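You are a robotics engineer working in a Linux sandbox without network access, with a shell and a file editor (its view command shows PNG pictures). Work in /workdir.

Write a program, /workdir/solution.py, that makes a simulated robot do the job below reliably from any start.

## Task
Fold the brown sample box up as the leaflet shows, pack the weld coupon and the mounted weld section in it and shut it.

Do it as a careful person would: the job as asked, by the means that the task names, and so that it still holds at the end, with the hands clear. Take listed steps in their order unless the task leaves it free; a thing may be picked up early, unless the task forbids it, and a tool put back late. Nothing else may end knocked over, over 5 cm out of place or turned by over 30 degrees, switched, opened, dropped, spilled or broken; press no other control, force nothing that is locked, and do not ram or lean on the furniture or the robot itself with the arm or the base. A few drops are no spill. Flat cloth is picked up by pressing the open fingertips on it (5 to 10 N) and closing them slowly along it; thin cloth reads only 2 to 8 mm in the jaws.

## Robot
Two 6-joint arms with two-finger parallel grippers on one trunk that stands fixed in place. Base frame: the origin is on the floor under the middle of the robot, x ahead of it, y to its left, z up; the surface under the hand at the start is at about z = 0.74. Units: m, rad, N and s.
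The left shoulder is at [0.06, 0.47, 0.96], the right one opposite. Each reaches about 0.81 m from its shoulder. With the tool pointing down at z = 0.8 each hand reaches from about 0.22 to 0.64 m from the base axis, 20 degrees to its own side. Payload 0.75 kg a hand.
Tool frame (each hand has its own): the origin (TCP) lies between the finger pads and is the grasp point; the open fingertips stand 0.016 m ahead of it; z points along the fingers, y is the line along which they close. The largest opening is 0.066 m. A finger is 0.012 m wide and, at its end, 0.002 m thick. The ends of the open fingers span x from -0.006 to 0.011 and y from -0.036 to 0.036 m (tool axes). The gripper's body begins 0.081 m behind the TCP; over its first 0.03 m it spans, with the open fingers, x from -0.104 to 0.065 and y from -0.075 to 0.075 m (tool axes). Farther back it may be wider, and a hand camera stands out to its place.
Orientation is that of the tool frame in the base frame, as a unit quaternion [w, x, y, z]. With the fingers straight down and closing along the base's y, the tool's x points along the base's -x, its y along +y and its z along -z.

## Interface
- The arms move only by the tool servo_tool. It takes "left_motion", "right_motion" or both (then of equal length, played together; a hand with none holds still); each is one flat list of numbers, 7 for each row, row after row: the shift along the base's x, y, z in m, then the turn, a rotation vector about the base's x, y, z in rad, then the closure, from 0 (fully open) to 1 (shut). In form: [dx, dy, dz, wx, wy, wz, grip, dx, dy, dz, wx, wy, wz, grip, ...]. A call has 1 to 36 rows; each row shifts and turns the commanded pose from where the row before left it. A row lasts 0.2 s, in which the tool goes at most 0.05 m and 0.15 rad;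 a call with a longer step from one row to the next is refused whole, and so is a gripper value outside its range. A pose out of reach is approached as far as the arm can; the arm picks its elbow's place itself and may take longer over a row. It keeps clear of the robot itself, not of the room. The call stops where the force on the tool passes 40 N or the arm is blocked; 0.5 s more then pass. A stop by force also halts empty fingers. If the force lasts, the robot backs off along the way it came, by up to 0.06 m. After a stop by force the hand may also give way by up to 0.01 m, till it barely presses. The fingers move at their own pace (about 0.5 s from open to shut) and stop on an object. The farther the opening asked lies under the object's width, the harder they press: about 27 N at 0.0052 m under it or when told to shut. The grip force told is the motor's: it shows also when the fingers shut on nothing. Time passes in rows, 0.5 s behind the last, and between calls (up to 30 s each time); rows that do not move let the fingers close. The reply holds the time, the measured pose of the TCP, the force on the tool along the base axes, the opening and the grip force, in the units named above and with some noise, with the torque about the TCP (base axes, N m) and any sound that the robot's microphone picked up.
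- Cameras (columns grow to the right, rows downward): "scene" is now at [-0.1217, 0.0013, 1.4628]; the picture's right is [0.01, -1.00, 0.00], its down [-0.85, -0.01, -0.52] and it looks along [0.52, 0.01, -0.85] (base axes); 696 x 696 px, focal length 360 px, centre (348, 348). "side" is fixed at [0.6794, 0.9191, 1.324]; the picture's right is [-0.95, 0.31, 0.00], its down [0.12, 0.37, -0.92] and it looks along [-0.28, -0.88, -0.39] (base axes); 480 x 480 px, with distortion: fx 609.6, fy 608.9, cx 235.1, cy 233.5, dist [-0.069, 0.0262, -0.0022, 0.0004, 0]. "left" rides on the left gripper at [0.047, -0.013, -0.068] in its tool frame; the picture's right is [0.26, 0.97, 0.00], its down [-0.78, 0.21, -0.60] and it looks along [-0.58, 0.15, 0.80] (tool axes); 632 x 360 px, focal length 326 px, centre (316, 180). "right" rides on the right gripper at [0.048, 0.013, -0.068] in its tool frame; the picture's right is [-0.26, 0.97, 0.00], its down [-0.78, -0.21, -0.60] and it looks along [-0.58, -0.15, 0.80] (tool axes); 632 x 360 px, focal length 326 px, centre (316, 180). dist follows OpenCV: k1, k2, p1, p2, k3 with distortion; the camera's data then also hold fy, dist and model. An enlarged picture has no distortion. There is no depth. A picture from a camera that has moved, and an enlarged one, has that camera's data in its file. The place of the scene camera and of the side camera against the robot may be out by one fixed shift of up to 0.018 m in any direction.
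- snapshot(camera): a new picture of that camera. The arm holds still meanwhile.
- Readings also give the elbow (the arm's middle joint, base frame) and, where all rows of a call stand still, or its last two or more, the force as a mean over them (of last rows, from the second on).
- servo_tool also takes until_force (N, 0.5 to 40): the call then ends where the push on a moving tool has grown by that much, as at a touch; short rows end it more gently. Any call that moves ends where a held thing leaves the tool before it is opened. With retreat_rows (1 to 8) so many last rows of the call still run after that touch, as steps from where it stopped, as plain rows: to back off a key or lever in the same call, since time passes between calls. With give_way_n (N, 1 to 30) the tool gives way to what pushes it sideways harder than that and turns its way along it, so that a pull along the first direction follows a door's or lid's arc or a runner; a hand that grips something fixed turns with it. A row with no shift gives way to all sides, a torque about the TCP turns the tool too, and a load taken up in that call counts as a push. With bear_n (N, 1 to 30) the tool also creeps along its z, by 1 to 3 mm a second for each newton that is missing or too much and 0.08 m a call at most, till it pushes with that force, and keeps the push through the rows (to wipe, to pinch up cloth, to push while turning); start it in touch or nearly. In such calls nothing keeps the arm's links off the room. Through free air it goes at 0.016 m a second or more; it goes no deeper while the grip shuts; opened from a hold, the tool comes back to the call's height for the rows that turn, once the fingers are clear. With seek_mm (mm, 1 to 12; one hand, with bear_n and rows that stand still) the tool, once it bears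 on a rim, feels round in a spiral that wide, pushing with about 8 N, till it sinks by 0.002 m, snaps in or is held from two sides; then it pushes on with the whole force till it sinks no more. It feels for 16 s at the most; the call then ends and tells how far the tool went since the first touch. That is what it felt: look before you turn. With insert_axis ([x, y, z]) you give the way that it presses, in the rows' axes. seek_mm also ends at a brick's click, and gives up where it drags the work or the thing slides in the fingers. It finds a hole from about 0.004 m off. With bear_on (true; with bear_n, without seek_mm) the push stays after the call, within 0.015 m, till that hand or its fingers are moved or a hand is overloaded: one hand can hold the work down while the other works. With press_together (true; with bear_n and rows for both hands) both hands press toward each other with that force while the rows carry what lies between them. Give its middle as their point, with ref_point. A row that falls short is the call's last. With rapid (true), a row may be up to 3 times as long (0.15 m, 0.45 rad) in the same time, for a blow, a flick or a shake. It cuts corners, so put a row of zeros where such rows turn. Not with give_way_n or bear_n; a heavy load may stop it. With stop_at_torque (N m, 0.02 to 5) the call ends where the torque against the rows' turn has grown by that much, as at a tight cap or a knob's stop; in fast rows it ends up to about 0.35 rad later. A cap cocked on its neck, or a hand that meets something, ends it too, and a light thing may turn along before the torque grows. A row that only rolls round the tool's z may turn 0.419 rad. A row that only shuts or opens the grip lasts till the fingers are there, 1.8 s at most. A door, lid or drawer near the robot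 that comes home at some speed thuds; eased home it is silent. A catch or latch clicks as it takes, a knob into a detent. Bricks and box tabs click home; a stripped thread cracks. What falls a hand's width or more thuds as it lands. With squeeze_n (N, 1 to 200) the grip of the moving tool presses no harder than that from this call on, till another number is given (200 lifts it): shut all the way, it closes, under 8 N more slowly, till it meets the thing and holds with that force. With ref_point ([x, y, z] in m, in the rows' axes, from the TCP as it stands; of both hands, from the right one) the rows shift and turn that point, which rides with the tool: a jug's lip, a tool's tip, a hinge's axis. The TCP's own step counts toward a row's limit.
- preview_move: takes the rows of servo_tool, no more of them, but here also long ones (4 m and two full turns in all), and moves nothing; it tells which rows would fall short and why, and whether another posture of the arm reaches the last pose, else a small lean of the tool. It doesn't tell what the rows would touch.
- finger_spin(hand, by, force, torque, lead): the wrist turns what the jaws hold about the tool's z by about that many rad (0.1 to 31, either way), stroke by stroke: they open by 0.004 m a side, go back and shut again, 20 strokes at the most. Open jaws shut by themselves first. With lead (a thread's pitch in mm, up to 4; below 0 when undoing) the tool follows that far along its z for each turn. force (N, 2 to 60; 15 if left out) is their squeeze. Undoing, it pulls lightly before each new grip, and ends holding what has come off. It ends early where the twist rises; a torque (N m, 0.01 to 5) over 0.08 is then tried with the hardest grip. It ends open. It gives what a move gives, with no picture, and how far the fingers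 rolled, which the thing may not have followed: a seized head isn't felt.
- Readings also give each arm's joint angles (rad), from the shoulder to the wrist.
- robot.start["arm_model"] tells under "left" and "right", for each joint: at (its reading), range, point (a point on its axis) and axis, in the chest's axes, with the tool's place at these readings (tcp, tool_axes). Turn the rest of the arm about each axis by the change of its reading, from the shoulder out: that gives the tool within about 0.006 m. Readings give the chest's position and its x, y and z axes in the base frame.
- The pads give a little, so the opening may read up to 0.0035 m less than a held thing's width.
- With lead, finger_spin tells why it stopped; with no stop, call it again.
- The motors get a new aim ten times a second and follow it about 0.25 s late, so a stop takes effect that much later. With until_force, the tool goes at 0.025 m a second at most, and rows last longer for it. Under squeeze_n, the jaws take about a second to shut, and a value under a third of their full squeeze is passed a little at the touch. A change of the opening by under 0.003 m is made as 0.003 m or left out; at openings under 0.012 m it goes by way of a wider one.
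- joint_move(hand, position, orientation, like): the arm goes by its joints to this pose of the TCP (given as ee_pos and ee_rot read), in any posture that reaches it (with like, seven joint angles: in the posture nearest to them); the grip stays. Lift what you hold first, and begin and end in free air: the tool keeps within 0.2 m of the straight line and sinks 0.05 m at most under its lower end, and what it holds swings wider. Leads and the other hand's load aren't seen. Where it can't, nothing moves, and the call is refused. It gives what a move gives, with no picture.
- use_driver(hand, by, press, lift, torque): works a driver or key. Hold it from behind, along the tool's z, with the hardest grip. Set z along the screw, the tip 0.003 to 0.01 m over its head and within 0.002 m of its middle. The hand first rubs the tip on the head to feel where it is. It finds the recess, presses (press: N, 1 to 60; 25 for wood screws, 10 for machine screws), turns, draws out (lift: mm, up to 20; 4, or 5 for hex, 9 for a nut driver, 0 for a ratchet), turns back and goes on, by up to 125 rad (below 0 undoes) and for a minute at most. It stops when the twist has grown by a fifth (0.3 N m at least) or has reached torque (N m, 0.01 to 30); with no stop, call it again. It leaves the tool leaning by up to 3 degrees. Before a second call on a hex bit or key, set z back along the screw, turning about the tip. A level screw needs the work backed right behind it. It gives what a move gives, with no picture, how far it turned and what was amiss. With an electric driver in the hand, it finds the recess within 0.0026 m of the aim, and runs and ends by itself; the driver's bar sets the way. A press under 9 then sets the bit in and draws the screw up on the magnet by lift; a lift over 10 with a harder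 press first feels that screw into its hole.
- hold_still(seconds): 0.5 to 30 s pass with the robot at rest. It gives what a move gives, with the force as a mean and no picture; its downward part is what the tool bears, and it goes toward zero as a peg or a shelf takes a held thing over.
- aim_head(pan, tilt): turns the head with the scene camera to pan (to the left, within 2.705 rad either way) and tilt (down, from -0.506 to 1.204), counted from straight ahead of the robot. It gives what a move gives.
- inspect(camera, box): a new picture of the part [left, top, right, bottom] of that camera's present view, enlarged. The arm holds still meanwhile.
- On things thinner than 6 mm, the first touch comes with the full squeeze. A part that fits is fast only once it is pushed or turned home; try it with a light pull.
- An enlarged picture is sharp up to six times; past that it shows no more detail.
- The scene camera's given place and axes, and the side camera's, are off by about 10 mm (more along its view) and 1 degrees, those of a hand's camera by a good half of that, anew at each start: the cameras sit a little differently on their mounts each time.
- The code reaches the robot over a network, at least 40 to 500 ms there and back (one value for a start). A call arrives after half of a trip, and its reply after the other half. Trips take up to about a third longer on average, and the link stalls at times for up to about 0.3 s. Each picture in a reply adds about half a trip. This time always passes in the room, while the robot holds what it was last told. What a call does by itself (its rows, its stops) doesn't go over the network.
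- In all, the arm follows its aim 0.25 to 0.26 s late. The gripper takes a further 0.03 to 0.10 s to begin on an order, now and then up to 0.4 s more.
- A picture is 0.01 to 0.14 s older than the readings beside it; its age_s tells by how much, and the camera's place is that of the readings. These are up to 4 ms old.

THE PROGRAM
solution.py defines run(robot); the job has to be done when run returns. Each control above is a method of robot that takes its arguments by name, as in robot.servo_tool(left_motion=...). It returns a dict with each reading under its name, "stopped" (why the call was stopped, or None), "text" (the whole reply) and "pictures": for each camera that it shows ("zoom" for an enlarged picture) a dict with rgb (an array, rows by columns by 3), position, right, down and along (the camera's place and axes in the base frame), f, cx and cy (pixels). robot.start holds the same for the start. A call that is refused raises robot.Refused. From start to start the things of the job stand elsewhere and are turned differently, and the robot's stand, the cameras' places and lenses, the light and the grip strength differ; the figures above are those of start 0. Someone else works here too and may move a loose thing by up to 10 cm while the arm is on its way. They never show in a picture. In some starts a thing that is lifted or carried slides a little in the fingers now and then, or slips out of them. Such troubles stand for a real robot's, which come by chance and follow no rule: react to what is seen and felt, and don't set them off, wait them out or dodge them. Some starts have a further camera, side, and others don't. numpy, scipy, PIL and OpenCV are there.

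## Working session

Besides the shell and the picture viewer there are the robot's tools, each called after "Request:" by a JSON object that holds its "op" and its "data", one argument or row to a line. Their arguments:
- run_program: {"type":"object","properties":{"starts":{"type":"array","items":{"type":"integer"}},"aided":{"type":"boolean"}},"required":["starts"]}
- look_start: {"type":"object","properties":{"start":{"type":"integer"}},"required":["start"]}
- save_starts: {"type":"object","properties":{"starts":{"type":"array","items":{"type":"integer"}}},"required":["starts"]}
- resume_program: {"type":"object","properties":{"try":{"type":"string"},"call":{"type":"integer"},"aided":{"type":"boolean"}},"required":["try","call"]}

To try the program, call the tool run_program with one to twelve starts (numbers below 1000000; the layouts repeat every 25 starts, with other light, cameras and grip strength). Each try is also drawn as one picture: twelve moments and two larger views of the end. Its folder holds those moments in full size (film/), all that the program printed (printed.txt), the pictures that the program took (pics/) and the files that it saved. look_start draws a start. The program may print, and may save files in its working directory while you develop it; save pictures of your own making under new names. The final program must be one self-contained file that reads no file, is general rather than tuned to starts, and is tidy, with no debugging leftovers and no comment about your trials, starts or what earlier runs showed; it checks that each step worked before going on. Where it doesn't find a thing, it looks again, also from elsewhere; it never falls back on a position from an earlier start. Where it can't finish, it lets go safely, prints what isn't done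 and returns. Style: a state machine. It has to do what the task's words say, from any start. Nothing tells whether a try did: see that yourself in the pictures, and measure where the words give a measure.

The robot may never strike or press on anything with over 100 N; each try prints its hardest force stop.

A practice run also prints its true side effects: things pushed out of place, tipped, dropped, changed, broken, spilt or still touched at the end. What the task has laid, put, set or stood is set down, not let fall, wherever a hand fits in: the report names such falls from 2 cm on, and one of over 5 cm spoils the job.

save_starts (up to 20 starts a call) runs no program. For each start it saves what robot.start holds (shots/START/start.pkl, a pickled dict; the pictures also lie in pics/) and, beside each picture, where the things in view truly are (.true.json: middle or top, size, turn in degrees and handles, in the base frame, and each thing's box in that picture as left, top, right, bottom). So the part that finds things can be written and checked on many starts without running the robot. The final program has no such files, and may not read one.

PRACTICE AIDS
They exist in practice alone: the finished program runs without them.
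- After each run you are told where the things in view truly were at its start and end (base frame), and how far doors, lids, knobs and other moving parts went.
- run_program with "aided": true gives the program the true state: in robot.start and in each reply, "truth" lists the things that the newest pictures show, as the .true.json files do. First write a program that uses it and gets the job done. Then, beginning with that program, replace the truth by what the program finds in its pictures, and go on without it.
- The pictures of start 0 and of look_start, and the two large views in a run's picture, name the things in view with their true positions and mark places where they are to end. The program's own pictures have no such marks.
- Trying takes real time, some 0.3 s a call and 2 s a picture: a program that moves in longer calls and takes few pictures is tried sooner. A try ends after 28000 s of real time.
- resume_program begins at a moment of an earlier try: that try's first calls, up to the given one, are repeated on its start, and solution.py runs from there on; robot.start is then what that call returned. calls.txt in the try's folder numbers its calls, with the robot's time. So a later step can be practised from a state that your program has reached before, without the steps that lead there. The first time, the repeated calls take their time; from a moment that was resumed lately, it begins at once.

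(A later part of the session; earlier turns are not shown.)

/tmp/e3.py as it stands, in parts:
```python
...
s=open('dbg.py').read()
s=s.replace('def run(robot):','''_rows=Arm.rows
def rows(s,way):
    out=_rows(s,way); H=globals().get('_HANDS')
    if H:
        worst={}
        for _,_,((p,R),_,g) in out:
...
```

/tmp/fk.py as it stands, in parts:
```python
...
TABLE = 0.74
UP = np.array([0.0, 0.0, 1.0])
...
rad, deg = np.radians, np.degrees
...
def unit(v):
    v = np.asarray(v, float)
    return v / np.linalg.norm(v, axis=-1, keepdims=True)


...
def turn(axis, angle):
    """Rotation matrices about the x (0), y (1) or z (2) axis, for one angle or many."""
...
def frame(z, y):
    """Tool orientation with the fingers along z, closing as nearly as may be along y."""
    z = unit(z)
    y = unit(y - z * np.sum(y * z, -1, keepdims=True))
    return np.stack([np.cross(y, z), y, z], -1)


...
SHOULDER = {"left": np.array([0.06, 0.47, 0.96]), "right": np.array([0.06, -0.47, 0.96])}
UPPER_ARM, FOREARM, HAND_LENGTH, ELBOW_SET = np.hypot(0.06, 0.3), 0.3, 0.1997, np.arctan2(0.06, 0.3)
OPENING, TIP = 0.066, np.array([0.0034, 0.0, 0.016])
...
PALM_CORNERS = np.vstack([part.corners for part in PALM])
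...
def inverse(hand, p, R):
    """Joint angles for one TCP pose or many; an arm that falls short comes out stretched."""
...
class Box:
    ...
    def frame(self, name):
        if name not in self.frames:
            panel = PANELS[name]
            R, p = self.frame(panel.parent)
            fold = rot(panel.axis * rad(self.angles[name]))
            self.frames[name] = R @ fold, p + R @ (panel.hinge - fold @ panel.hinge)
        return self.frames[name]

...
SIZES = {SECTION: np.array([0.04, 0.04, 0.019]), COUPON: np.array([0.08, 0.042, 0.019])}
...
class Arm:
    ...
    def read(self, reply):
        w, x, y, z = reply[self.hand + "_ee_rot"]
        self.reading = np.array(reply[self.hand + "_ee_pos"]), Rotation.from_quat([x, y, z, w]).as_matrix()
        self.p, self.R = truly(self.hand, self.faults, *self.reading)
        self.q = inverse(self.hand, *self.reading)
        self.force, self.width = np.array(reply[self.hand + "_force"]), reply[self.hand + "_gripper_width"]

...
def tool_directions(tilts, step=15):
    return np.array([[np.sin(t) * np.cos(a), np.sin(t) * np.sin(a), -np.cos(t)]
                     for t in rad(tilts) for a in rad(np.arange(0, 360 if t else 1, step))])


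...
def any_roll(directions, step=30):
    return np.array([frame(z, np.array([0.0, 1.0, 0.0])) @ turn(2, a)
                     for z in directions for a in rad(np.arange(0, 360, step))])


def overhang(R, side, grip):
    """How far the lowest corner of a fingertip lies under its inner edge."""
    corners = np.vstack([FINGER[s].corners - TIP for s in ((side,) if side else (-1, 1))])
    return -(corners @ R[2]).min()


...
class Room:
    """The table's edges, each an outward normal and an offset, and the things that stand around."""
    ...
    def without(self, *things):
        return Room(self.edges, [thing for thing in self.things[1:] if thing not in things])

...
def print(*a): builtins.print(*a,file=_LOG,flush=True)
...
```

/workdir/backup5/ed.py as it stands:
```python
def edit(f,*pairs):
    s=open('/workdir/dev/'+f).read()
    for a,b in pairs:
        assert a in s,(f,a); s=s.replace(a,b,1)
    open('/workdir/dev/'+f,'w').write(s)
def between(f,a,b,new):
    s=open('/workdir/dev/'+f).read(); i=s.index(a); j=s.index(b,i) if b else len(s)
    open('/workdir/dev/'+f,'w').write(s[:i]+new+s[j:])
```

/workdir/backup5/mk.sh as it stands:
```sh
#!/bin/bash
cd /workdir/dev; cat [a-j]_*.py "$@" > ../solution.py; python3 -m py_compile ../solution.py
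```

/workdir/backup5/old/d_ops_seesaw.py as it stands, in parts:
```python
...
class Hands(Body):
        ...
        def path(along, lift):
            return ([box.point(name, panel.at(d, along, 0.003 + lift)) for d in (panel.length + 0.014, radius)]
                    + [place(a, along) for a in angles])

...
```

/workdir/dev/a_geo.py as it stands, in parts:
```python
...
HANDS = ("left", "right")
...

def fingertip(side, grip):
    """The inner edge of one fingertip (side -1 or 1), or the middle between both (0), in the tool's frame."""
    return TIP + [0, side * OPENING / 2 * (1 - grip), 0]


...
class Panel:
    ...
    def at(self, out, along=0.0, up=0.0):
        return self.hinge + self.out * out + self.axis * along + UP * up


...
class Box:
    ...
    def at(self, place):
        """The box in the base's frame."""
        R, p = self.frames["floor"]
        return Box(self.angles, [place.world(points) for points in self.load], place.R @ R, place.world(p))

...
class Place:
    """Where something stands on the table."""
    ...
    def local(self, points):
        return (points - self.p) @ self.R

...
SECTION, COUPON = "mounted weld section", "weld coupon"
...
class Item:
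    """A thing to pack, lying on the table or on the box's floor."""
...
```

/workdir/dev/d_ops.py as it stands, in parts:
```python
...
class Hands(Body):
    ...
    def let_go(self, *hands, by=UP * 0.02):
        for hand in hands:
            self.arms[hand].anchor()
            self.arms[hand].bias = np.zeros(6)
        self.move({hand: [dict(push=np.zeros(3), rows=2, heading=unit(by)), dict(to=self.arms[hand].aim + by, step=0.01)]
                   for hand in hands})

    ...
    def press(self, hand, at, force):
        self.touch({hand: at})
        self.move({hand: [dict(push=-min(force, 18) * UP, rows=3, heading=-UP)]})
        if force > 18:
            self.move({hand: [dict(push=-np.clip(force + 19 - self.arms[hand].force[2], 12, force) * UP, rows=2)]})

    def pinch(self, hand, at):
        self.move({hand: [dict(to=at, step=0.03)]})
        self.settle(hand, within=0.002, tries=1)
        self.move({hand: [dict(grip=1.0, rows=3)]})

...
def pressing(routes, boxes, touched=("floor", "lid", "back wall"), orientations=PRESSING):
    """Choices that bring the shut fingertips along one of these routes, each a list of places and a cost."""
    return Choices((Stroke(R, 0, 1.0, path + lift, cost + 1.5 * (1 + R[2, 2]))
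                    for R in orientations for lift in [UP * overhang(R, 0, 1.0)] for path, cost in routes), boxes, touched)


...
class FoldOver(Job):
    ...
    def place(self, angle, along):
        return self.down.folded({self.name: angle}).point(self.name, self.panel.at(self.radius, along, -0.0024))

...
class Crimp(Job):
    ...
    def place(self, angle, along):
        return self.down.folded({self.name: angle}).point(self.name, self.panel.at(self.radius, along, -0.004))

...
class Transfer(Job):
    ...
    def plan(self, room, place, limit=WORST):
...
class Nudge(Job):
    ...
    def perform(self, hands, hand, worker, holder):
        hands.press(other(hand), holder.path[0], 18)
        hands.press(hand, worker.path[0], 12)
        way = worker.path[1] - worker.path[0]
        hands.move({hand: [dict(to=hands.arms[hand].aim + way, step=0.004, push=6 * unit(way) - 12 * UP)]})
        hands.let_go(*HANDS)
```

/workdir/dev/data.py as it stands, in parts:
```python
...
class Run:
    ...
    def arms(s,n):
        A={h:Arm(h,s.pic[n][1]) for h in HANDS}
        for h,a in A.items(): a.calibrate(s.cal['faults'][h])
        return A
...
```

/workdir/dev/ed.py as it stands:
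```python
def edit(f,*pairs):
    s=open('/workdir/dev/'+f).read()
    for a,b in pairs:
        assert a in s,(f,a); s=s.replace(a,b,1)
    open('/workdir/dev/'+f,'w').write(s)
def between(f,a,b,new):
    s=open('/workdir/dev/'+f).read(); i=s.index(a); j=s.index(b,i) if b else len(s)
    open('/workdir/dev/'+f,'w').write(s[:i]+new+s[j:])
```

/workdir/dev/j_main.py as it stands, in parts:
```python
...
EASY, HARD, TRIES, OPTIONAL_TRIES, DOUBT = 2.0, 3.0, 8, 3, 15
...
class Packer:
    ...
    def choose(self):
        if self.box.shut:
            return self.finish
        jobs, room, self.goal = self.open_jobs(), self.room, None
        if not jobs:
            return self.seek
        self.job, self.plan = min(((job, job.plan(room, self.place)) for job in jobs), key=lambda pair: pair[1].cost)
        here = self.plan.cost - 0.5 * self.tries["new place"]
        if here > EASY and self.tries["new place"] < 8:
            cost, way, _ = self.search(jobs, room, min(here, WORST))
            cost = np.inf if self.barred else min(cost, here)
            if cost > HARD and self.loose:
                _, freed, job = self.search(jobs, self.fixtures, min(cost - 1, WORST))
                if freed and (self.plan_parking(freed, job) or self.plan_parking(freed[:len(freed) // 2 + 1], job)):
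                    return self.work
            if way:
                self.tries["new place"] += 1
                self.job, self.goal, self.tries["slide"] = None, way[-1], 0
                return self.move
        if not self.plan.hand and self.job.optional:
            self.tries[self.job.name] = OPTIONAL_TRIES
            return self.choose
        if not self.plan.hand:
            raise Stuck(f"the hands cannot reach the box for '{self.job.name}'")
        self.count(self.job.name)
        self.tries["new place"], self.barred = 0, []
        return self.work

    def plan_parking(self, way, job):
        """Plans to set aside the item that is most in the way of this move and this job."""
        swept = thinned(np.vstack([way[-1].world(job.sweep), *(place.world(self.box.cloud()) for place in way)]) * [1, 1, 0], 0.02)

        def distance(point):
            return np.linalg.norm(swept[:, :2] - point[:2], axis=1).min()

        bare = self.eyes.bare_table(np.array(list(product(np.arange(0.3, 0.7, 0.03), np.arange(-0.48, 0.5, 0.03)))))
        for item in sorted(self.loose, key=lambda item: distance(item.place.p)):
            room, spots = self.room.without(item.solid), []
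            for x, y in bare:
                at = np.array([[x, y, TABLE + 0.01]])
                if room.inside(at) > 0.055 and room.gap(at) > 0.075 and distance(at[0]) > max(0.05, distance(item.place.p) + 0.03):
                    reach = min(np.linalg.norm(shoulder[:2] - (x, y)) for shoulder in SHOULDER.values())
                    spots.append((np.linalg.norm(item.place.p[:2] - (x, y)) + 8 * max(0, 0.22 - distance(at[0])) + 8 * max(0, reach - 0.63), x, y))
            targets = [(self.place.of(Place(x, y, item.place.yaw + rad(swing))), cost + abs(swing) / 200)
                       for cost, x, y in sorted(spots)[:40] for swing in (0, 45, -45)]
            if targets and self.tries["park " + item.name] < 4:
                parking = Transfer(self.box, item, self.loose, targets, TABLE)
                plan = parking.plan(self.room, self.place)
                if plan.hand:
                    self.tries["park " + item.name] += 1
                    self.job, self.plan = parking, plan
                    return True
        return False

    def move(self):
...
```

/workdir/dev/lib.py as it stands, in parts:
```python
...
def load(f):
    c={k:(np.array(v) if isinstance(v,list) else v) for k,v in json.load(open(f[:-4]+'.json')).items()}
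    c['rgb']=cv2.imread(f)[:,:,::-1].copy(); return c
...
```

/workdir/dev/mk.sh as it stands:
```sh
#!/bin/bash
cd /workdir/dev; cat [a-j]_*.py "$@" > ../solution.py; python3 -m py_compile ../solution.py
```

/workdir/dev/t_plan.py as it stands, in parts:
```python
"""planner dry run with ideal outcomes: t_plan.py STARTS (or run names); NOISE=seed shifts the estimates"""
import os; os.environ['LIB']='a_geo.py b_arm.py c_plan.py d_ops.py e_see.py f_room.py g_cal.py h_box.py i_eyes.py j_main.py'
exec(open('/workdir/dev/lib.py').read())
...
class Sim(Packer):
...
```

```bash
cd /workdir/dev; cat > /tmp/q.py <<'EOF'
src=open('/workdir/dev/t_plan.py').read().split("if __name__")[0]; exec(src)
import pickle
st=pickle.load(open('/workdir/shots/5/start.pkl','rb'))
print([np.round(deg(j['range'])).tolist() for j in st['arm_model']['right']['joints']] if 'joints' in st['arm_model']['right'] else st['arm_model']['right'].keys())
for xy in ((0.689,-0.087),(0.645,0),(0.66,0),(0.72,-0.15),(0.622,-0.093)):
  for z,grip,back in ((0.006,0,0),(0.012,0,0.0),(0.019,1,0),(0.019,1,0.012)):
    out=[]
    for tilt in (20,30,40,48,55,62):
        d=unit(np.array([*xy,0])-SHOULDER['right']*[1,1,0]); zt=d*np.sin(rad(tilt))-UP*np.cos(rad(tilt))
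        best=None
        for sgn in (1,-1):
            R=frame(zt,sgn*np.cross(UP,d)); tip=np.array([*xy,TABLE+z+overhang(R,0,grip)])-d*back; p=tip-R@TIP
            q=deg(inverse('right',p,R)); low=(PALM_CORNERS@R[2]).min()+p[2]-TABLE
            if best is None or low>best[1]: best=(q,low)
        q,low=best; out.append(f'{tilt}: q1={q[1]:.0f} b={q[2]-deg(ELBOW_SET):.0f} p={q[4]:.0f} low={low*1000:.0f}')
    print(xy,z,back,' | '.join(out))
for n in range(25):
    T=R_[n][2] if 0 else pickle.load(open('/workdir/dev/rooms2.pkl','rb'))[n][2]
    print(n,[(np.round(T[k]['centre'][:2],2).tolist(),round(min(np.linalg.norm(s[:2]-T[k]['centre'][:2]) for s in SHOULDER.values()),3)) for k in SIZES])
EOF
OMP_NUM_THREADS=1 python3 /tmp/q.py
```

```text
dict_keys(['at', 'range', 'point', 'axis', 'slides', 'tcp', 'tool_axes'])
(0.689, -0.087) 0.006 0 20: q1=80 b=0 p=69 low=75 | 30: q1=81 b=0 p=58 low=51 | 40: q1=76 b=13 p=39 low=32 | 48: q1=69 b=32 p=19 low=18 | 55: q1=67 b=41 p=6 low=6 | 62: q1=67 b=46 p=6 low=-6
(0.689, -0.087) 0.012 0.0 20: q1=79 b=0 p=70 low=81 | 30: q1=81 b=0 p=58 low=57 | 40: q1=75 b=14 p=39 low=38 | 48: q1=68 b=33 p=20 low=24 | 55: q1=66 b=41 p=6 low=12 | 62: q1=66 b=47 p=6 low=-0
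(0.689, -0.087) 0.019 0 20: q1=78 b=0 p=70 low=88 | 30: q1=80 b=0 p=59 low=64 | 40: q1=74 b=14 p=40 low=45 | 48: q1=67 b=33 p=20 low=31 | 55: q1=65 b=42 p=7 low=19 | 62: q1=65 b=47 p=5 low=7
(0.689, -0.087) 0.019 0.012 20: q1=78 b=0 p=70 low=88 | 30: q1=80 b=0 p=59 low=64 | 40: q1=68 b=27 p=33 low=45 | 48: q1=64 b=40 p=16 low=31 | 55: q1=62 b=48 p=4 low=19 | 62: q1=63 b=52 p=8 low=7
(0.645, 0) 0.006 0 20: q1=80 b=0 p=69 low=75 | 30: q1=81 b=0 p=58 low=51 | 40: q1=83 b=0 p=46 low=32 | 48: q1=74 b=21 p=25 low=18 | 55: q1=71 b=33 p=10 low=6 | 62: q1=70 b=39 p=2 low=-6
(0.645, 0) 0.012 0.0 20: q1=79 b=0 p=70 low=81 | 30: q1=81 b=0 p=58 low=57 | 40: q1=82 b=0 p=47 low=38 | 48: q1=74 b=22 p=26 low=24 | 55: q1=70 b=33 p=11 low=12 | 62: q1=69 b=40 p=2 low=-0
(0.645, 0) 0.019 0 20: q1=78 b=0 p=70 low=88 | 30: q1=80 b=0 p=59 low=64 | 40: q1=82 b=0 p=47 low=45 | 48: q1=73 b=22 p=26 low=31 | 55: q1=69 b=34 p=11 low=19 | 62: q1=68 b=40 p=2 low=7
(0.645, 0) 0.019 0.012 20: q1=78 b=0 p=70 low=88 | 30: q1=80 b=0 p=59 low=64 | 40: q1=76 b=11 p=42 low=45 | 48: q1=68 b=32 p=21 low=31 | 55: q1=66 b=41 p=7 low=19 | 62: q1=65 b=46 p=5 low=7
(0.66, 0) 0.006 0 20: q1=80 b=0 p=69 low=75 | 30: q1=81 b=0 p=58 low=51 | 40: q1=83 b=0 p=46 low=32 | 48: q1=85 b=0 p=36 low=18 | 55: q1=75 b=23 p=15 low=6 | 62: q1=73 b=32 p=2 low=-6
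(0.66, 0) 0.012 0.0 20: q1=79 b=0 p=70 low=81 | 30: q1=80 b=0 p=58 low=57 | 40: q1=82 b=0 p=47 low=38 | 48: q1=84 b=0 p=37 low=24 | 55: q1=74 b=24 p=15 low=12 | 62: q1=72 b=32 p=2 low=-0
(0.66, 0) 0.019 0 20: q1=79 b=0 p=70 low=88 | 30: q1=80 b=0 p=59 low=64 | 40: q1=81 b=0 p=47 low=45 | 48: q1=83 b=0 p=37 low=31 | 55: q1=73 b=25 p=16 low=19 | 62: q1=71 b=33 p=2 low=7
(0.66, 0) 0.019 0.012 20: q1=78 b=0 p=70 low=88 | 30: q1=80 b=0 p=59 low=64 | 40: q1=82 b=0 p=47 low=45 | 48: q1=72 b=23 p=26 low=31 | 55: q1=69 b=34 p=11 low=19 | 62: q1=68 b=40 p=2 low=7
(0.72, -0.15) 0.006 0 20: q1=80 b=0 p=69 low=75 | 30: q1=81 b=0 p=58 low=51 | 40: q1=74 b=17 p=37 low=32 | 48: q1=68 b=34 p=18 low=18 | 55: q1=66 b=42 p=5 low=6 | 62: q1=66 b=47 p=7 low=-6
(0.72, -0.15) 0.012 0.0 20: q1=79 b=0 p=70 low=81 | 30: q1=81 b=0 p=58 low=57 | 40: q1=73 b=18 p=37 low=38 | 48: q1=67 b=35 p=19 low=24 | 55: q1=65 b=43 p=5 low=12 | 62: q1=65 b=48 p=7 low=-0
(0.72, -0.15) 0.019 0 20: q1=78 b=0 p=70 low=88 | 30: q1=80 b=0 p=59 low=64 | 40: q1=73 b=18 p=38 low=45 | 48: q1=66 b=35 p=19 low=31 | 55: q1=64 b=43 p=6 low=19 | 62: q1=64 b=49 p=6 low=7
(0.72, -0.15) 0.019 0.012 20: q1=78 b=0 p=70 low=88 | 30: q1=80 b=0 p=59 low=64 | 40: q1=67 b=29 p=32 low=45 | 48: q1=63 b=42 p=16 low=31 | 55: q1=62 b=49 p=3 low=19 | 62: q1=62 b=54 p=9 low=7
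(0.622, -0.093) 0.006 0 20: q1=72 b=16 p=61 low=75 | 30: q1=61 b=42 p=36 low=51 | 40: q1=57 b=53 p=19 low=32 | 48: q1=56 b=61 p=4 low=18 | 55: q1=56 b=66 p=8 low=6 | 62: q1=57 b=69 p=19 low=-6
(0.622, -0.093) 0.012 0.0 20: q1=71 b=16 p=61 low=81 | 30: q1=60 b=42 p=37 low=57 | 40: q1=56 b=53 p=19 low=38 | 48: q1=55 b=61 p=5 low=24 | 55: q1=55 b=66 p=7 low=12 | 62: q1=56 b=69 p=19 low=-0
(0.622, -0.093) 0.019 0 20: q1=70 b=16 p=62 low=88 | 30: q1=59 b=42 p=38 low=64 | 40: q1=56 b=53 p=20 low=45 | 48: q1=54 b=61 p=5 low=31 | 55: q1=54 b=66 p=7 low=19 | 62: q1=55 b=70 p=18 low=7
(0.622, -0.093) 0.019 0.012 20: q1=65 b=28 p=56 low=88 | 30: q1=56 b=48 p=34 low=64 | 40: q1=53 b=58 p=17 low=45 | 48: q1=52 b=66 p=3 low=31 | 55: q1=52 b=70 p=9 low=19 | 62: q1=53 b=74 p=20 low=7
0 [([0.38, 0.0], np.float64(0.567)), ([0.43, 0.09], np.float64(0.533))]
1 [([0.57, 0.28], np.float64(0.548)), ([0.36, 0.22], np.float64(0.39))]
2 [([0.58, 0.23], np.float64(0.57)), ([0.51, 0.35], np.float64(0.466))]
3 [([0.45, 0.36], np.float64(0.401)), ([0.41, 0.26], np.float64(0.413))]
4 [([0.48, 0.26], np.float64(0.472)), ([0.34, 0.26], np.float64(0.351))]
5 [([0.32, 0.21], np.float64(0.367)), ([0.46, 0.27], np.float64(0.45))]
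6 [([0.49, 0.24], np.float64(0.486)), ([0.64, 0.2], np.float64(0.642))]
7 [([0.58, 0.29], np.float64(0.55)), ([0.31, 0.31], np.float64(0.296))]
8 [([0.53, 0.21], np.float64(0.54)), ([0.39, 0.25], np.float64(0.397))]
9 [([0.67, 0.14], np.float64(0.695)), ([0.52, 0.05], np.float64(0.622))]
10 [([0.58, 0.3], np.float64(0.549)), ([0.43, 0.28], np.float64(0.419))]
11 [([0.34, 0.29], np.float64(0.339)), ([0.57, 0.25], np.float64(0.558))]
12 [([0.52, 0.31], np.float64(0.487)), ([0.42, 0.28], np.float64(0.408))]
13 [([0.39, 0.31], np.float64(0.366)), ([0.52, 0.28], np.float64(0.499))]
14 [([0.62, 0.18], np.float64(0.629)), ([0.56, 0.1], np.float64(0.619))]
15 [([0.35, 0.33], np.float64(0.322)), ([0.52, 0.42], np.float64(0.461))]
16 [([0.51, 0.22], np.float64(0.518)), ([0.49, 0.31], np.float64(0.46))]
17 [([0.62, -0.09], np.float64(0.679)), ([0.63, 0.12], np.float64(0.664))]
18 [([0.55, 0.22], np.float64(0.553)), ([0.42, 0.28], np.float64(0.401))]
19 [([0.48, 0.3], np.float64(0.455)), ([0.42, 0.22], np.float64(0.435))]
20 [([0.59, 0.09], np.float64(0.655)), ([0.56, 0.19], np.float64(0.568))]
21 [([0.43, 0.24], np.float64(0.437)), ([0.31, 0.23], np.float64(0.348))]
22 [([0.56, 0.23], np.float64(0.554)), ([0.27, 0.3], np.float64(0.268))]
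23 [([0.5, 0.24], np.float64(0.497)), ([0.41, 0.26], np.float64(0.405))]
24 [([0.36, 0.29], np.float64(0.349)), ([0.47, 0.22], np.float64(0.479))]
```

```bash
cd /workdir/dev; cat > /tmp/e.py <<'EOF'
exec(open('/workdir/dev/ed.py').read())
edit('a_geo.py',("""def fingertip(side, grip):""","""def to_shoulder(point):
    \"\"\"The level way from this point to the nearer shoulder.\"\"\"
    return min(((shoulder - point) * [1, 1, 0] for shoulder in SHOULDER.values()), key=np.linalg.norm)


def fingertip(side, grip):"""))
edit('d_ops.py',("""        hands.press(hand, worker.path[0], 12)
        way = worker.path[1] - worker.path[0]
        hands.move({hand: [dict(to=hands.arms[hand].aim + way, step=0.004, push=6 * unit(way) - 12 * UP)]})
        hands.let_go(*HANDS)
""","""        hands.shove(hand, *worker.path)
        hands.let_go(*HANDS)


class Rake(Job):
    \"\"\"Presses on an item that lies beyond the jaws' reach, and slides it nearer.\"\"\"

    name, FAR = "rake", 0.705

    def __init__(self, box, item, place):
        self.item, self.inward = item, unit(to_shoulder(item.place.p))
        route = place.local(item.place.p + UP * (TABLE + SIZES[item.name][2]) + np.outer((0.009, 0.06), self.inward))
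        super().__init__(box, pressing([(route, 0)], [box, box], (), any_roll(tool_directions((42, 48, 54)), 15)))

    def room(self, room):
        return room.without(self.item.solid)

    def standing(self, room, place):
        return 0

    def moved(self, place, plan):
        return [Item(self.item.name, Place(*(self.item.place.p + 0.05 * self.inward)[:2], self.item.place.yaw))]

    def perform(self, hands, hand, worker, holder):
        hands.shove(hand, *worker.path)
        hands.let_go(hand)
"""),
("""    def pinch(self, hand, at):""","""    def shove(self, hand, start, end):
        self.press(hand, start, 12)
        self.move({hand: [dict(to=self.arms[hand].aim + end - start, step=0.004, push=6 * unit(end - start) - 12 * UP)]})

    def pinch(self, hand, at):"""))
edit('j_main.py',("""                    reach = min(np.linalg.norm(shoulder[:2] - (x, y)) for shoulder in SHOULDER.values())
                    spots.append((np.linalg.norm(item.place.p[:2] - (x, y)) + 8 * max(0, 0.22 - distance(at[0])) + 8 * max(0, reach - 0.63), x, y))
""","""                    cramped, far = max(0, 0.22 - distance(at[0])), max(0, np.linalg.norm(to_shoulder(at[0])) - 0.63)
                    spots.append((np.linalg.norm(item.place.p[:2] - (x, y)) + 8 * (cramped + far), x, y))
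"""),
("""            return self.finish
        jobs, room""","""            return self.finish
        if self.plan_raking():
            return self.work
        jobs, room"""),
("""    def plan_parking(self, way, job):""","""    def plan_raking(self):
        for item in self.loose if self.tries[Rake.name] < OPTIONAL_TRIES else ():
            if np.linalg.norm(to_shoulder(item.place.p)) > Rake.FAR:
                self.job = Rake(self.box, item, self.place)
                self.plan = self.job.plan(self.job.room(self.room), self.place)
                if self.plan.hand:
                    self.tries[Rake.name] += 1
                    return True
        return False

    def plan_parking(self, way, job):"""))
EOF
python3 /tmp/e.py; cat > /tmp/q.py <<'EOF'
src=open('/workdir/dev/t_plan.py').read().split("if __name__")[0]; exec(src)
s=Sim('059_start117')
for xy in ((0.689,-0.087),(0.67,-0.05),(0.645,0),(0.66,0),(0.7,-0.1),(0.72,0.15),(0.74,0.14),(0.76,0.2)):
    it=Item(SECTION,Place(*xy)); t=time.time(); J=Rake(s.box,it,s.place)
    print(xy,'%.3f'%np.linalg.norm(to_shoulder(it.place.p)),['%.1f'%J.plan(room,s.place).cost for room in (s.fixtures,Room())],'%.1f'%(time.time()-t))
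EOF
OMP_NUM_THREADS=1 python3 /tmp/q.py
```

```text
(0.689, -0.087) 0.736 ['inf', '1.8'] 0.1
(0.67, -0.05) 0.741 ['2.3', '2.3'] 0.1
(0.645, 0) 0.750 ['inf', 'inf'] 0.1
(0.66, 0) 0.762 ['inf', 'inf'] 0.1
(0.7, -0.1) 0.739 ['inf', '2.0'] 0.1
(0.72, 0.15) 0.733 ['1.5', '1.5'] 0.2
(0.74, 0.14) 0.756 ['inf', 'inf'] 0.2
(0.76, 0.2) 0.750 ['3.5', '3.5'] 0.2
```

```bash
cd /workdir/dev; cat > /tmp/e.py <<'EOF'
exec(open('/workdir/dev/ed.py').read())
between('d_ops.py',"        self.item, self.inward = item, unit(to_shoulder","    def room(self, room):","""        self.item, inward = item, unit(to_shoulder(item.place.p))
        top = item.place.p + UP * (TABLE + SIZES[item.name][2]) + 0.011 * inward
        routes = [(place.local(np.array([top, top + 0.05 * turn(2, angle) @ inward])), angle ** 2) for angle in (-0.7, 0, 0.7)]
        super().__init__(box, pressing(routes, [box, box], (), any_roll(tool_directions((42, 47, 52), 10), 15)))

""")
edit('d_ops.py',("""        return [Item(self.item.name, Place(*(self.item.place.p + 0.05 * self.inward)[:2], self.item.place.yaw))]
""","""        shift = place.R @ (plan.worker.path[1] - plan.worker.path[0])
        return [Item(self.item.name, Place(*(self.item.place.p + shift)[:2], self.item.place.yaw))]
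"""))
EOF
python3 /tmp/e.py; OMP_NUM_THREADS=1 python3 /tmp/q.py
```

```text
(0.689, -0.087) 0.736 ['4.9', '1.7'] 0.4
(0.67, -0.05) 0.741 ['2.0', '1.9'] 0.3
(0.645, 0) 0.750 ['3.5', '3.5'] 0.3
(0.66, 0) 0.762 ['inf', 'inf'] 0.3
(0.7, -0.1) 0.739 ['inf', '1.9'] 0.3
(0.72, 0.15) 0.733 ['1.4', '1.4'] 0.3
(0.74, 0.14) 0.756 ['inf', 'inf'] 0.3
(0.76, 0.2) 0.750 ['2.8', '2.8'] 0.3
```

```bash
cd /workdir/dev; (OMP_NUM_THREADS=1 python3 t_plan.py 059_start117 9 0 > /tmp/o1 2>&1 &  OMP_NUM_THREADS=1 python3 t_plan.py 20 14 6 > /tmp/o2 2>&1; wait); cat /tmp/o1 /tmp/o2; ./mk.sh dbg.py x_cmp.py; python3 -c "import runpy,os; os.chdir('/tmp'); runpy.run_path('/workdir/solution.py')"
```

```text
059_start117 58s D2(43,-0,177) lid:0.6 PARK-sec:6.0 D3(49,-10,156) Rs:1.2 PARK-cou:4.4 C1(51,9,126) Ls:1.6 Rfe:0.8 C0(39,-3,196) Lfe:0.7 C0(45,-6,168) fw:0.6 roll:0.6 tabs:0.0 Lbe:0.6 C0(49,-0,48) Rbe:1.6 C0(58,-3,97) Lw:0.6 C1(58,6,138) flap:0.8 C1(60,3,128) C4(62,-2,118) Rw:1.2 C2(51,6,137) bw:3.3 cou:1.9 C0(45,-6,96) sec:0.6 C0(44,-6,165) shut:0.0
9 51s PARK-cou:2.3 D0(44,0,164) D0(46,4,162) lid:0.2 D3(50,-2,135) D1(52,-5,121) Rs:0.8 C0(42,-2,223) Ls:1.2 Rfe:0.9 Lfe:1.5 C0(42,-9,161) fw:0.5 roll:0.8 tabs:0.0 Lbe:0.6 C0(41,-3,221) Rbe:2.2 C0(47,3,141) Lw:0.6 flap:0.8 C0(59,-15,90) Rw:0.8 C0(51,-16,59) bw:3.4 C0(45,-0,99) cou:1.1 sec:3.2 C0(43,-0,159) shut:0.0
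0 71s PARK-sec:0.4 PARK-cou:0.8 D1(37,-10,168) D1(33,-1,196) lid:0.2 D2(39,6,226) Ls:0.8 C2(45,3,175) C1(49,-0,137) Rs:1.1 Rfe:1.2 C0(41,8,176) Lfe:0.4 C0(45,2,177) fw:0.5 roll:0.3 tabs:0.0 C0(41,-4,176) Lbe:0.5 C3(39,2,6) Rbe:0.5 C0(49,-13,16) flap:0.7 C0(49,-10,36) Rw:0.6 C0(53,-4,84) Lw:0.8 C0(49,-3,45) bw:3.3 C0(49,3,47) cou:0.3 sec:1.8 C0(43,4,19) shut:0.0
20 52s D4(38,1,177) lid:0.2 PARK-sec:1.4 D3(48,-5,137) Rs:0.8 PARK-cou:1.5 C1(52,7,116) Ls:1.3 C0(40,4,186) Lfe:0.4 C0(45,4,156) Rfe:0.8 C0(43,-5,165) fw:0.5 roll:0.6 tabs:0.0 Lbe:0.6 C0(43,2,12) Rbe:0.7 C0(53,-14,62) Rw:0.6 Lw:1.3 C0(42,-20,2) flap:1.0 C0(36,-21,353) bw:3.3 C0(39,-5,22) cou:0.3 sec:1.8 shut:0.1
14 56s D3(35,-1,197) lid:0.2 D4(42,-10,170) D1(49,-13,150) Rs:0.9 PARK-cou:0.5 C0(39,2,219) Ls:1.1 Lfe:1.1 C0(47,-1,158) Rfe:0.8 fw:0.8 roll:0.5 tabs:0.1 C0(42,-3,168) Lbe:0.6 C1(38,-0,8) Rbe:0.5 C0(51,-10,39) Rw:0.7 C0(43,-18,359) flap:0.7 C0(42,-24,338) Lw:0.9 C0(37,-18,349) bw:3.3 C0(36,-6,18) cou:0.3 sec:1.8 shut:0.1
6 60s D0(36,3,198) lid:0.2 D1(46,-3,148) Rs:1.7 PARK-sec:0.2 C0(36,3,208) Ls:1.1 Lfe:0.6 C0(44,3,160) Rfe:0.8 fw:0.5 roll:0.3 tabs:0.0 C0(42,-3,171) Lbe:0.5 C0(44,-0,22) C0(40,5,359) Rbe:0.5 C0(48,-4,41) Rw:0.6 C0(48,-7,31) flap:0.7 C0(54,-0,92) Lw:0.8 C0(48,3,132) bw:3.3 sec:0.5 cou:4.3 C0(46,3,161) shut:0.0
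```

Request:
{"op": "run_program", "data": {
  "starts": [117,100,102,118,109,101,103,106,111,145,142,139],
  "aided": true
}}

```text
start 117: the program ran to its end; ended at 2105 s after 891 calls; force stops 0; side effects: none; picture: runs/061_start117/film.png
truly, at the start (base frame, m): brown sample box middle [0.345, -0.15, 0.741], turned 157.0 degrees; weld coupon middle [0.627, 0.124, 0.749], turned 97.0 degrees; brown sample box inside top [0.345, -0.152, 0.743], turned 157.0 degrees; mounted weld section middle [0.623, -0.09, 0.749], turned -149.0 degrees; brown sample box back wall middle [0.305, -0.248, 0.741], turned to -0.0 degrees (shut 90.0, open 0.0); brown sample box left back ear middle [0.411, -0.291, 0.741], turned to 0.0 degrees (shut 90.0, open 0.0); brown sample box left side middle [0.452, -0.194, 0.741], turned to 0.0 degrees (shut 90.0, open 0.0); brown sample box inner wall middle [0.407, -0.002, 0.741], turned to 0.0 degrees (shut 90.0, open 0.0); brown sample box right front ear middle [0.28, -0.006, 0.741], turned to -0.0 degrees (shut 90.0, open 0.0); brown sample box wall top middle [0.396, -0.027, 0.741], turned to -0.0 degrees (shut 90.0, open 0.0); brown sample box front wall middle [0.386, -0.052, 0.741], turned to -0.0 degrees (shut 90.0, open 0.0); brown sample box lid middle [0.266, -0.34, 0.741], turned to 0.0 degrees (shut 90.0, open 0.0); brown sample box right back ear middle [0.198, -0.203, 0.741], turned to 0.0 degrees (shut 90.0, open 0.0); brown sample box right side middle [0.238, -0.106, 0.741], turned to 0.0 degrees (shut 90.0, open 0.0); brown sample box left lid wing middle [0.362, -0.384, 0.741], turned to 0.0 degrees (shut 90.0, open 0.0); brown sample box left front ear middle [0.493, -0.095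, 0.741], turned to -0.0 degrees (shut 90.0, open 0.0)
truly, at the end (base frame, m): brown sample box middle [0.413, -0.038, 0.741], turned 165.0 degrees; weld coupon middle [0.389, -0.049, 0.752], turned -166.0 degrees; brown sample box inside top [0.412, -0.04, 0.743], turned 165.0 degrees; mounted weld section middle [0.464, -0.027, 0.752], turned 89.0 degrees; brown sample box back wall middle [0.391, -0.118, 0.766], turned to 87.4 degrees (shut 90.0, open 0.0); brown sample box right back ear middle [0.329, -0.097, 0.766], turned to 89.4 degrees (shut 90.0, open 0.0); sample box leaflet middle [0.65, -0.361, 0.873], turned -114.0 degrees; brown sample box left back ear middle [0.454, -0.131, 0.766], turned to 89.4 degrees (shut 90.0, open 0.0)
truly, parts that move: brown sample box back wall turns from 90 (shut) to 0 (open) degrees: -0 at the start, -2.8 to 90.5 on the way, 87.4 at the end; brown sample box left back ear turns from 90 (shut) to 0 (open) degrees: 0 at the start, -60.8 to 148.8 on the way, 89.4 at the end; brown sample box left side turns from 90 (shut) to 0 (open) degrees: 0 at the start, 0 to 155.4 on the way, 89.8 at the end; brown sample box inner wall turns from 90 (shut) to 0 (open) degrees: 0 at the start, 0 to 109.2 on the way, 85 at the end; brown sample box right front ear turns from 90 (shut) to 0 (open) degrees: -0 at the start, -27.9 to 155.3 on the way, 89.6 at the end; brown sample box wall top turns from 90 (shut) to 0 (open) degrees: -0 at the start, -0.1 to 98.5 on the way, 94.1 at the end; brown sample box front wall turns from 90 (shut) to 0 (open) degrees: -0 at the start, -0 to 90.6 on the way, 89.4 at the end; brown sample box lid turns from 90 (shut) to 0 (open) degrees: 0 at the start, 0 to 93.6 on the way, 93.6 at the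 end

start 100: the program ran to its end; ended at 1794 s after 830 calls; force stops 0; side effects: none; picture: runs/061_start100/film.png
truly, at the start (base frame, m): brown sample box middle [0.432, -0.221, 0.741], turned 137.0 degrees; weld coupon middle [0.432, 0.088, 0.749], turned -180.0 degrees; brown sample box inside top [0.43, -0.223, 0.743], turned 137.0 degrees; mounted weld section middle [0.384, 0.005, 0.749], turned 178.0 degrees; brown sample box right front ear middle [0.421, -0.064, 0.741], turned to -0.0 degrees (shut 90.0, open 0.0); sample box leaflet middle [0.556, -0.446, 0.873], turned -137.0 degrees; brown sample box right side middle [0.347, -0.142, 0.741], turned to 0.0 degrees (shut 90.0, open 0.0); brown sample box back wall middle [0.359, -0.299, 0.741], turned to -0.0 degrees (shut 90.0, open 0.0); brown sample box left back ear middle [0.444, -0.377, 0.741], turned to 0.0 degrees (shut 90.0, open 0.0); brown sample box left side middle [0.516, -0.301, 0.741], turned to 0.0 degrees (shut 90.0, open 0.0); brown sample box lid middle [0.29, -0.372, 0.741], turned to 0.0 degrees (shut 90.0, open 0.0); brown sample box wall top middle [0.523, -0.124, 0.741], turned to -0.0 degrees (shut 90.0, open 0.0); brown sample box front wall middle [0.504, -0.144, 0.741], turned to -0.0 degrees (shut 90.0, open 0.0); brown sample box left lid wing middle [0.365, -0.446, 0.741], turned to 0.0 degrees (shut 90.0, open 0.0); brown sample box inner wall middle [0.541, -0.105, 0.741], turned to 0.0 degrees (shut 90.0, open 0.0); brown sample box right back ear middle [0.275, -0.219, 0.741], turned to 0.0 degrees (shut 90.0, open 0.0)
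truly, at the end (base frame, m): brown sample box middle [0.421, -0.005, 0.741], turned 20.0 degrees; weld coupon middle [0.388, -0.008, 0.752], turned 80.0 degrees; brown sample box inside top [0.421, -0.003, 0.743], turned 20.0 degrees; mounted weld section middle [0.453, 0.041, 0.752], turned -161.0 degrees; sample box leaflet middle [0.56, -0.448, 0.873], turned -136.0 degrees; brown sample box left front ear middle [0.389, -0.1, 0.766], turned to 89.6 degrees (shut 90.0, open 0.0)
truly, parts that move: brown sample box right front ear turns from 90 (shut) to 0 (open) degrees: -0 at the start, -47.8 to 154.4 on the way, 89.6 at the end; brown sample box right side turns from 90 (shut) to 0 (open) degrees: 0 at the start, 0 to 151.7 on the way, 89.6 at the end; brown sample box back wall turns from 90 (shut) to 0 (open) degrees: -0 at the start, -2.6 to 90.5 on the way, 87.5 at the end; brown sample box left back ear turns from 90 (shut) to 0 (open) degrees: 0 at the start, -71 to 144.7 on the way, 89.4 at the end; brown sample box left side turns from 90 (shut) to 0 (open) degrees: 0 at the start, 0 to 158.7 on the way, 89.6 at the end; brown sample box lid turns from 90 (shut) to 0 (open) degrees: 0 at the start, 0 to 94.5 on the way, 94.5 at the end; brown sample box wall top turns from 90 (shut) to 0 (open) degrees: -0 at the start, -0.4 to 98.6 on the way, 93.5 at the end; brown sample box front wall turns from 90 (shut) to 0 (open) degrees: -0 at the start, -0.1 to 90.7 on the way, 89.4 at the end

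start 102: the program ran to its end; ended at 1503 s after 725 calls; force stops 0; side effects: none; picture: runs/061_start102/film.png
truly, at the start (base frame, m): brown sample box middle [0.444, -0.081, 0.741], turned -162.0 degrees; weld coupon middle [0.51, 0.349, 0.749], turned -161.0 degrees; brown sample box inside top [0.445, -0.083, 0.743], turned -162.0 degrees; mounted weld section middle [0.578, 0.233, 0.749], turned -120.0 degrees; brown sample box right front ear middle [0.301, -0.014, 0.741], turned to -0.0 degrees (shut 90.0, open 0.0); brown sample box right side middle [0.334, -0.117, 0.741], turned to 0.0 degrees (shut 90.0, open 0.0); window case middle [0.345, 0.948, 0.766], turned -6.0 degrees; lens brush middle [0.432, 0.945, 0.786], turned -90.0 degrees; brown sample box front wall middle [0.412, 0.02, 0.741], turned to -0.0 degrees (shut 90.0, open 0.0); brown sample box wall top middle [0.403, 0.046, 0.741], turned to -0.0 degrees (shut 90.0, open 0.0); brown sample box right back ear middle [0.367, -0.217, 0.741], turned to 0.0 degrees (shut 90.0, open 0.0); brown sample box inner wall middle [0.395, 0.071, 0.741], turned to 0.0 degrees (shut 90.0, open 0.0); brown sample box back wall middle [0.477, -0.182, 0.741], turned to -0.0 degrees (shut 90.0, open 0.0); window case middle [0.36, 1.02, 0.766], turned -98.0 degrees; inspection penlight middle [0.512, 0.958, 0.788], turned -90.0 degrees; window case middle [0.44, 1.02, 0.766], turned -84.0 degrees
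truly, at the end (base frame, m): brown sample box middle [0.417, 0.011, 0.741], turned 23.0 degrees; weld coupon middle [0.429, 0.054, 0.752], turned 23.0 degrees; brown sample box inside top [0.416, 0.013, 0.743], turned 23.0 degrees; mounted weld section middle [0.367, 0.023, 0.752], turned 172.0 degrees; brown sample box back wall middle [0.385, 0.087, 0.766], turned to 87.4 degrees (shut 90.0, open 0.0); brown sample box right back ear middle [0.446, 0.108, 0.766], turned to 89.4 degrees (shut 90.0, open 0.0); brown sample box left front ear middle [0.389, -0.085, 0.766], turned to 89.6 degrees (shut 90.0, open 0.0); brown sample box left back ear middle [0.327, 0.059, 0.766], turned to 89.4 degrees (shut 90.0, open 0.0)
truly, parts that move: brown sample box right front ear turns from 90 (shut) to 0 (open) degrees: -0 at the start, -59.7 to 155.5 on the way, 89.6 at the end; brown sample box right side turns from 90 (shut) to 0 (open) degrees: 0 at the start, 0 to 155.1 on the way, 89.8 at the end; brown sample box front wall turns from 90 (shut) to 0 (open) degrees: -0 at the start, -0 to 90.7 on the way, 89.4 at the end; brown sample box wall top turns from 90 (shut) to 0 (open) degrees: -0 at the start, -0.1 to 98.5 on the way, 94.7 at the end; brown sample box right back ear turns from 90 (shut) to 0 (open) degrees: 0 at the start, -59.6 to 144.7 on the way, 89.4 at the end; brown sample box inner wall turns from 90 (shut) to 0 (open) degrees: 0 at the start, 0 to 109.4 on the way, 84.4 at the end; brown sample box back wall turns from 90 (shut) to 0 (open) degrees: -0 at the start, -2.5 to 90.5 on the way, 87.4 at the end; brown sample box right lid wing turns from 90 (shut) to 0 (open) degrees: 0 at the start, 0 to 166.1 on the way, 95.3 at the end

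start 118: the program ran to its end; ended at 1635 s after 779 calls; force stops 0; side effects: none; picture: runs/061_start118/film.png
truly, at the start (base frame, m): brown sample box middle [0.415, -0.026, 0.741], turned 151.0 degrees; weld coupon middle [0.415, 0.284, 0.749], turned -66.0 degrees; brown sample box inside top [0.414, -0.028, 0.743], turned 151.0 degrees; mounted weld section middle [0.552, 0.219, 0.749], turned -41.0 degrees; brown sample box back wall middle [0.363, -0.118, 0.741], turned to -0.0 degrees (shut 90.0, open 0.0); brown sample box right back ear middle [0.263, -0.061, 0.741], turned to 0.0 degrees (shut 90.0, open 0.0); brown sample box right side middle [0.314, 0.031, 0.741], turned to 0.0 degrees (shut 90.0, open 0.0); brown sample box lid middle [0.314, -0.206, 0.741], turned to -0.0 degrees (shut 90.0, open 0.0); brown sample box right lid wing middle [0.22, -0.157, 0.741], turned to 0.0 degrees (shut 90.0, open 0.0); brown sample box left back ear middle [0.464, -0.175, 0.741], turned to 0.0 degrees (shut 90.0, open 0.0); brown sample box left side middle [0.516, -0.083, 0.741], turned to 0.0 degrees (shut 90.0, open 0.0); brown sample box front wall middle [0.467, 0.066, 0.741], turned to -0.0 degrees (shut 90.0, open 0.0); brown sample box right front ear middle [0.367, 0.124, 0.741], turned to -0.0 degrees (shut 90.0, open 0.0); brown sample box inner wall middle [0.494, 0.113, 0.741], turned to -0.0 degrees (shut 90.0, open 0.0); brown sample box wall top middle [0.481, 0.09, 0.741], turned to -0.0 degrees (shut 90.0, open 0.0); brown sample box left lid wing middle [0.404, -0.26, 0.741], turned to 0.0 degrees (shut 90.0, open 0.0)
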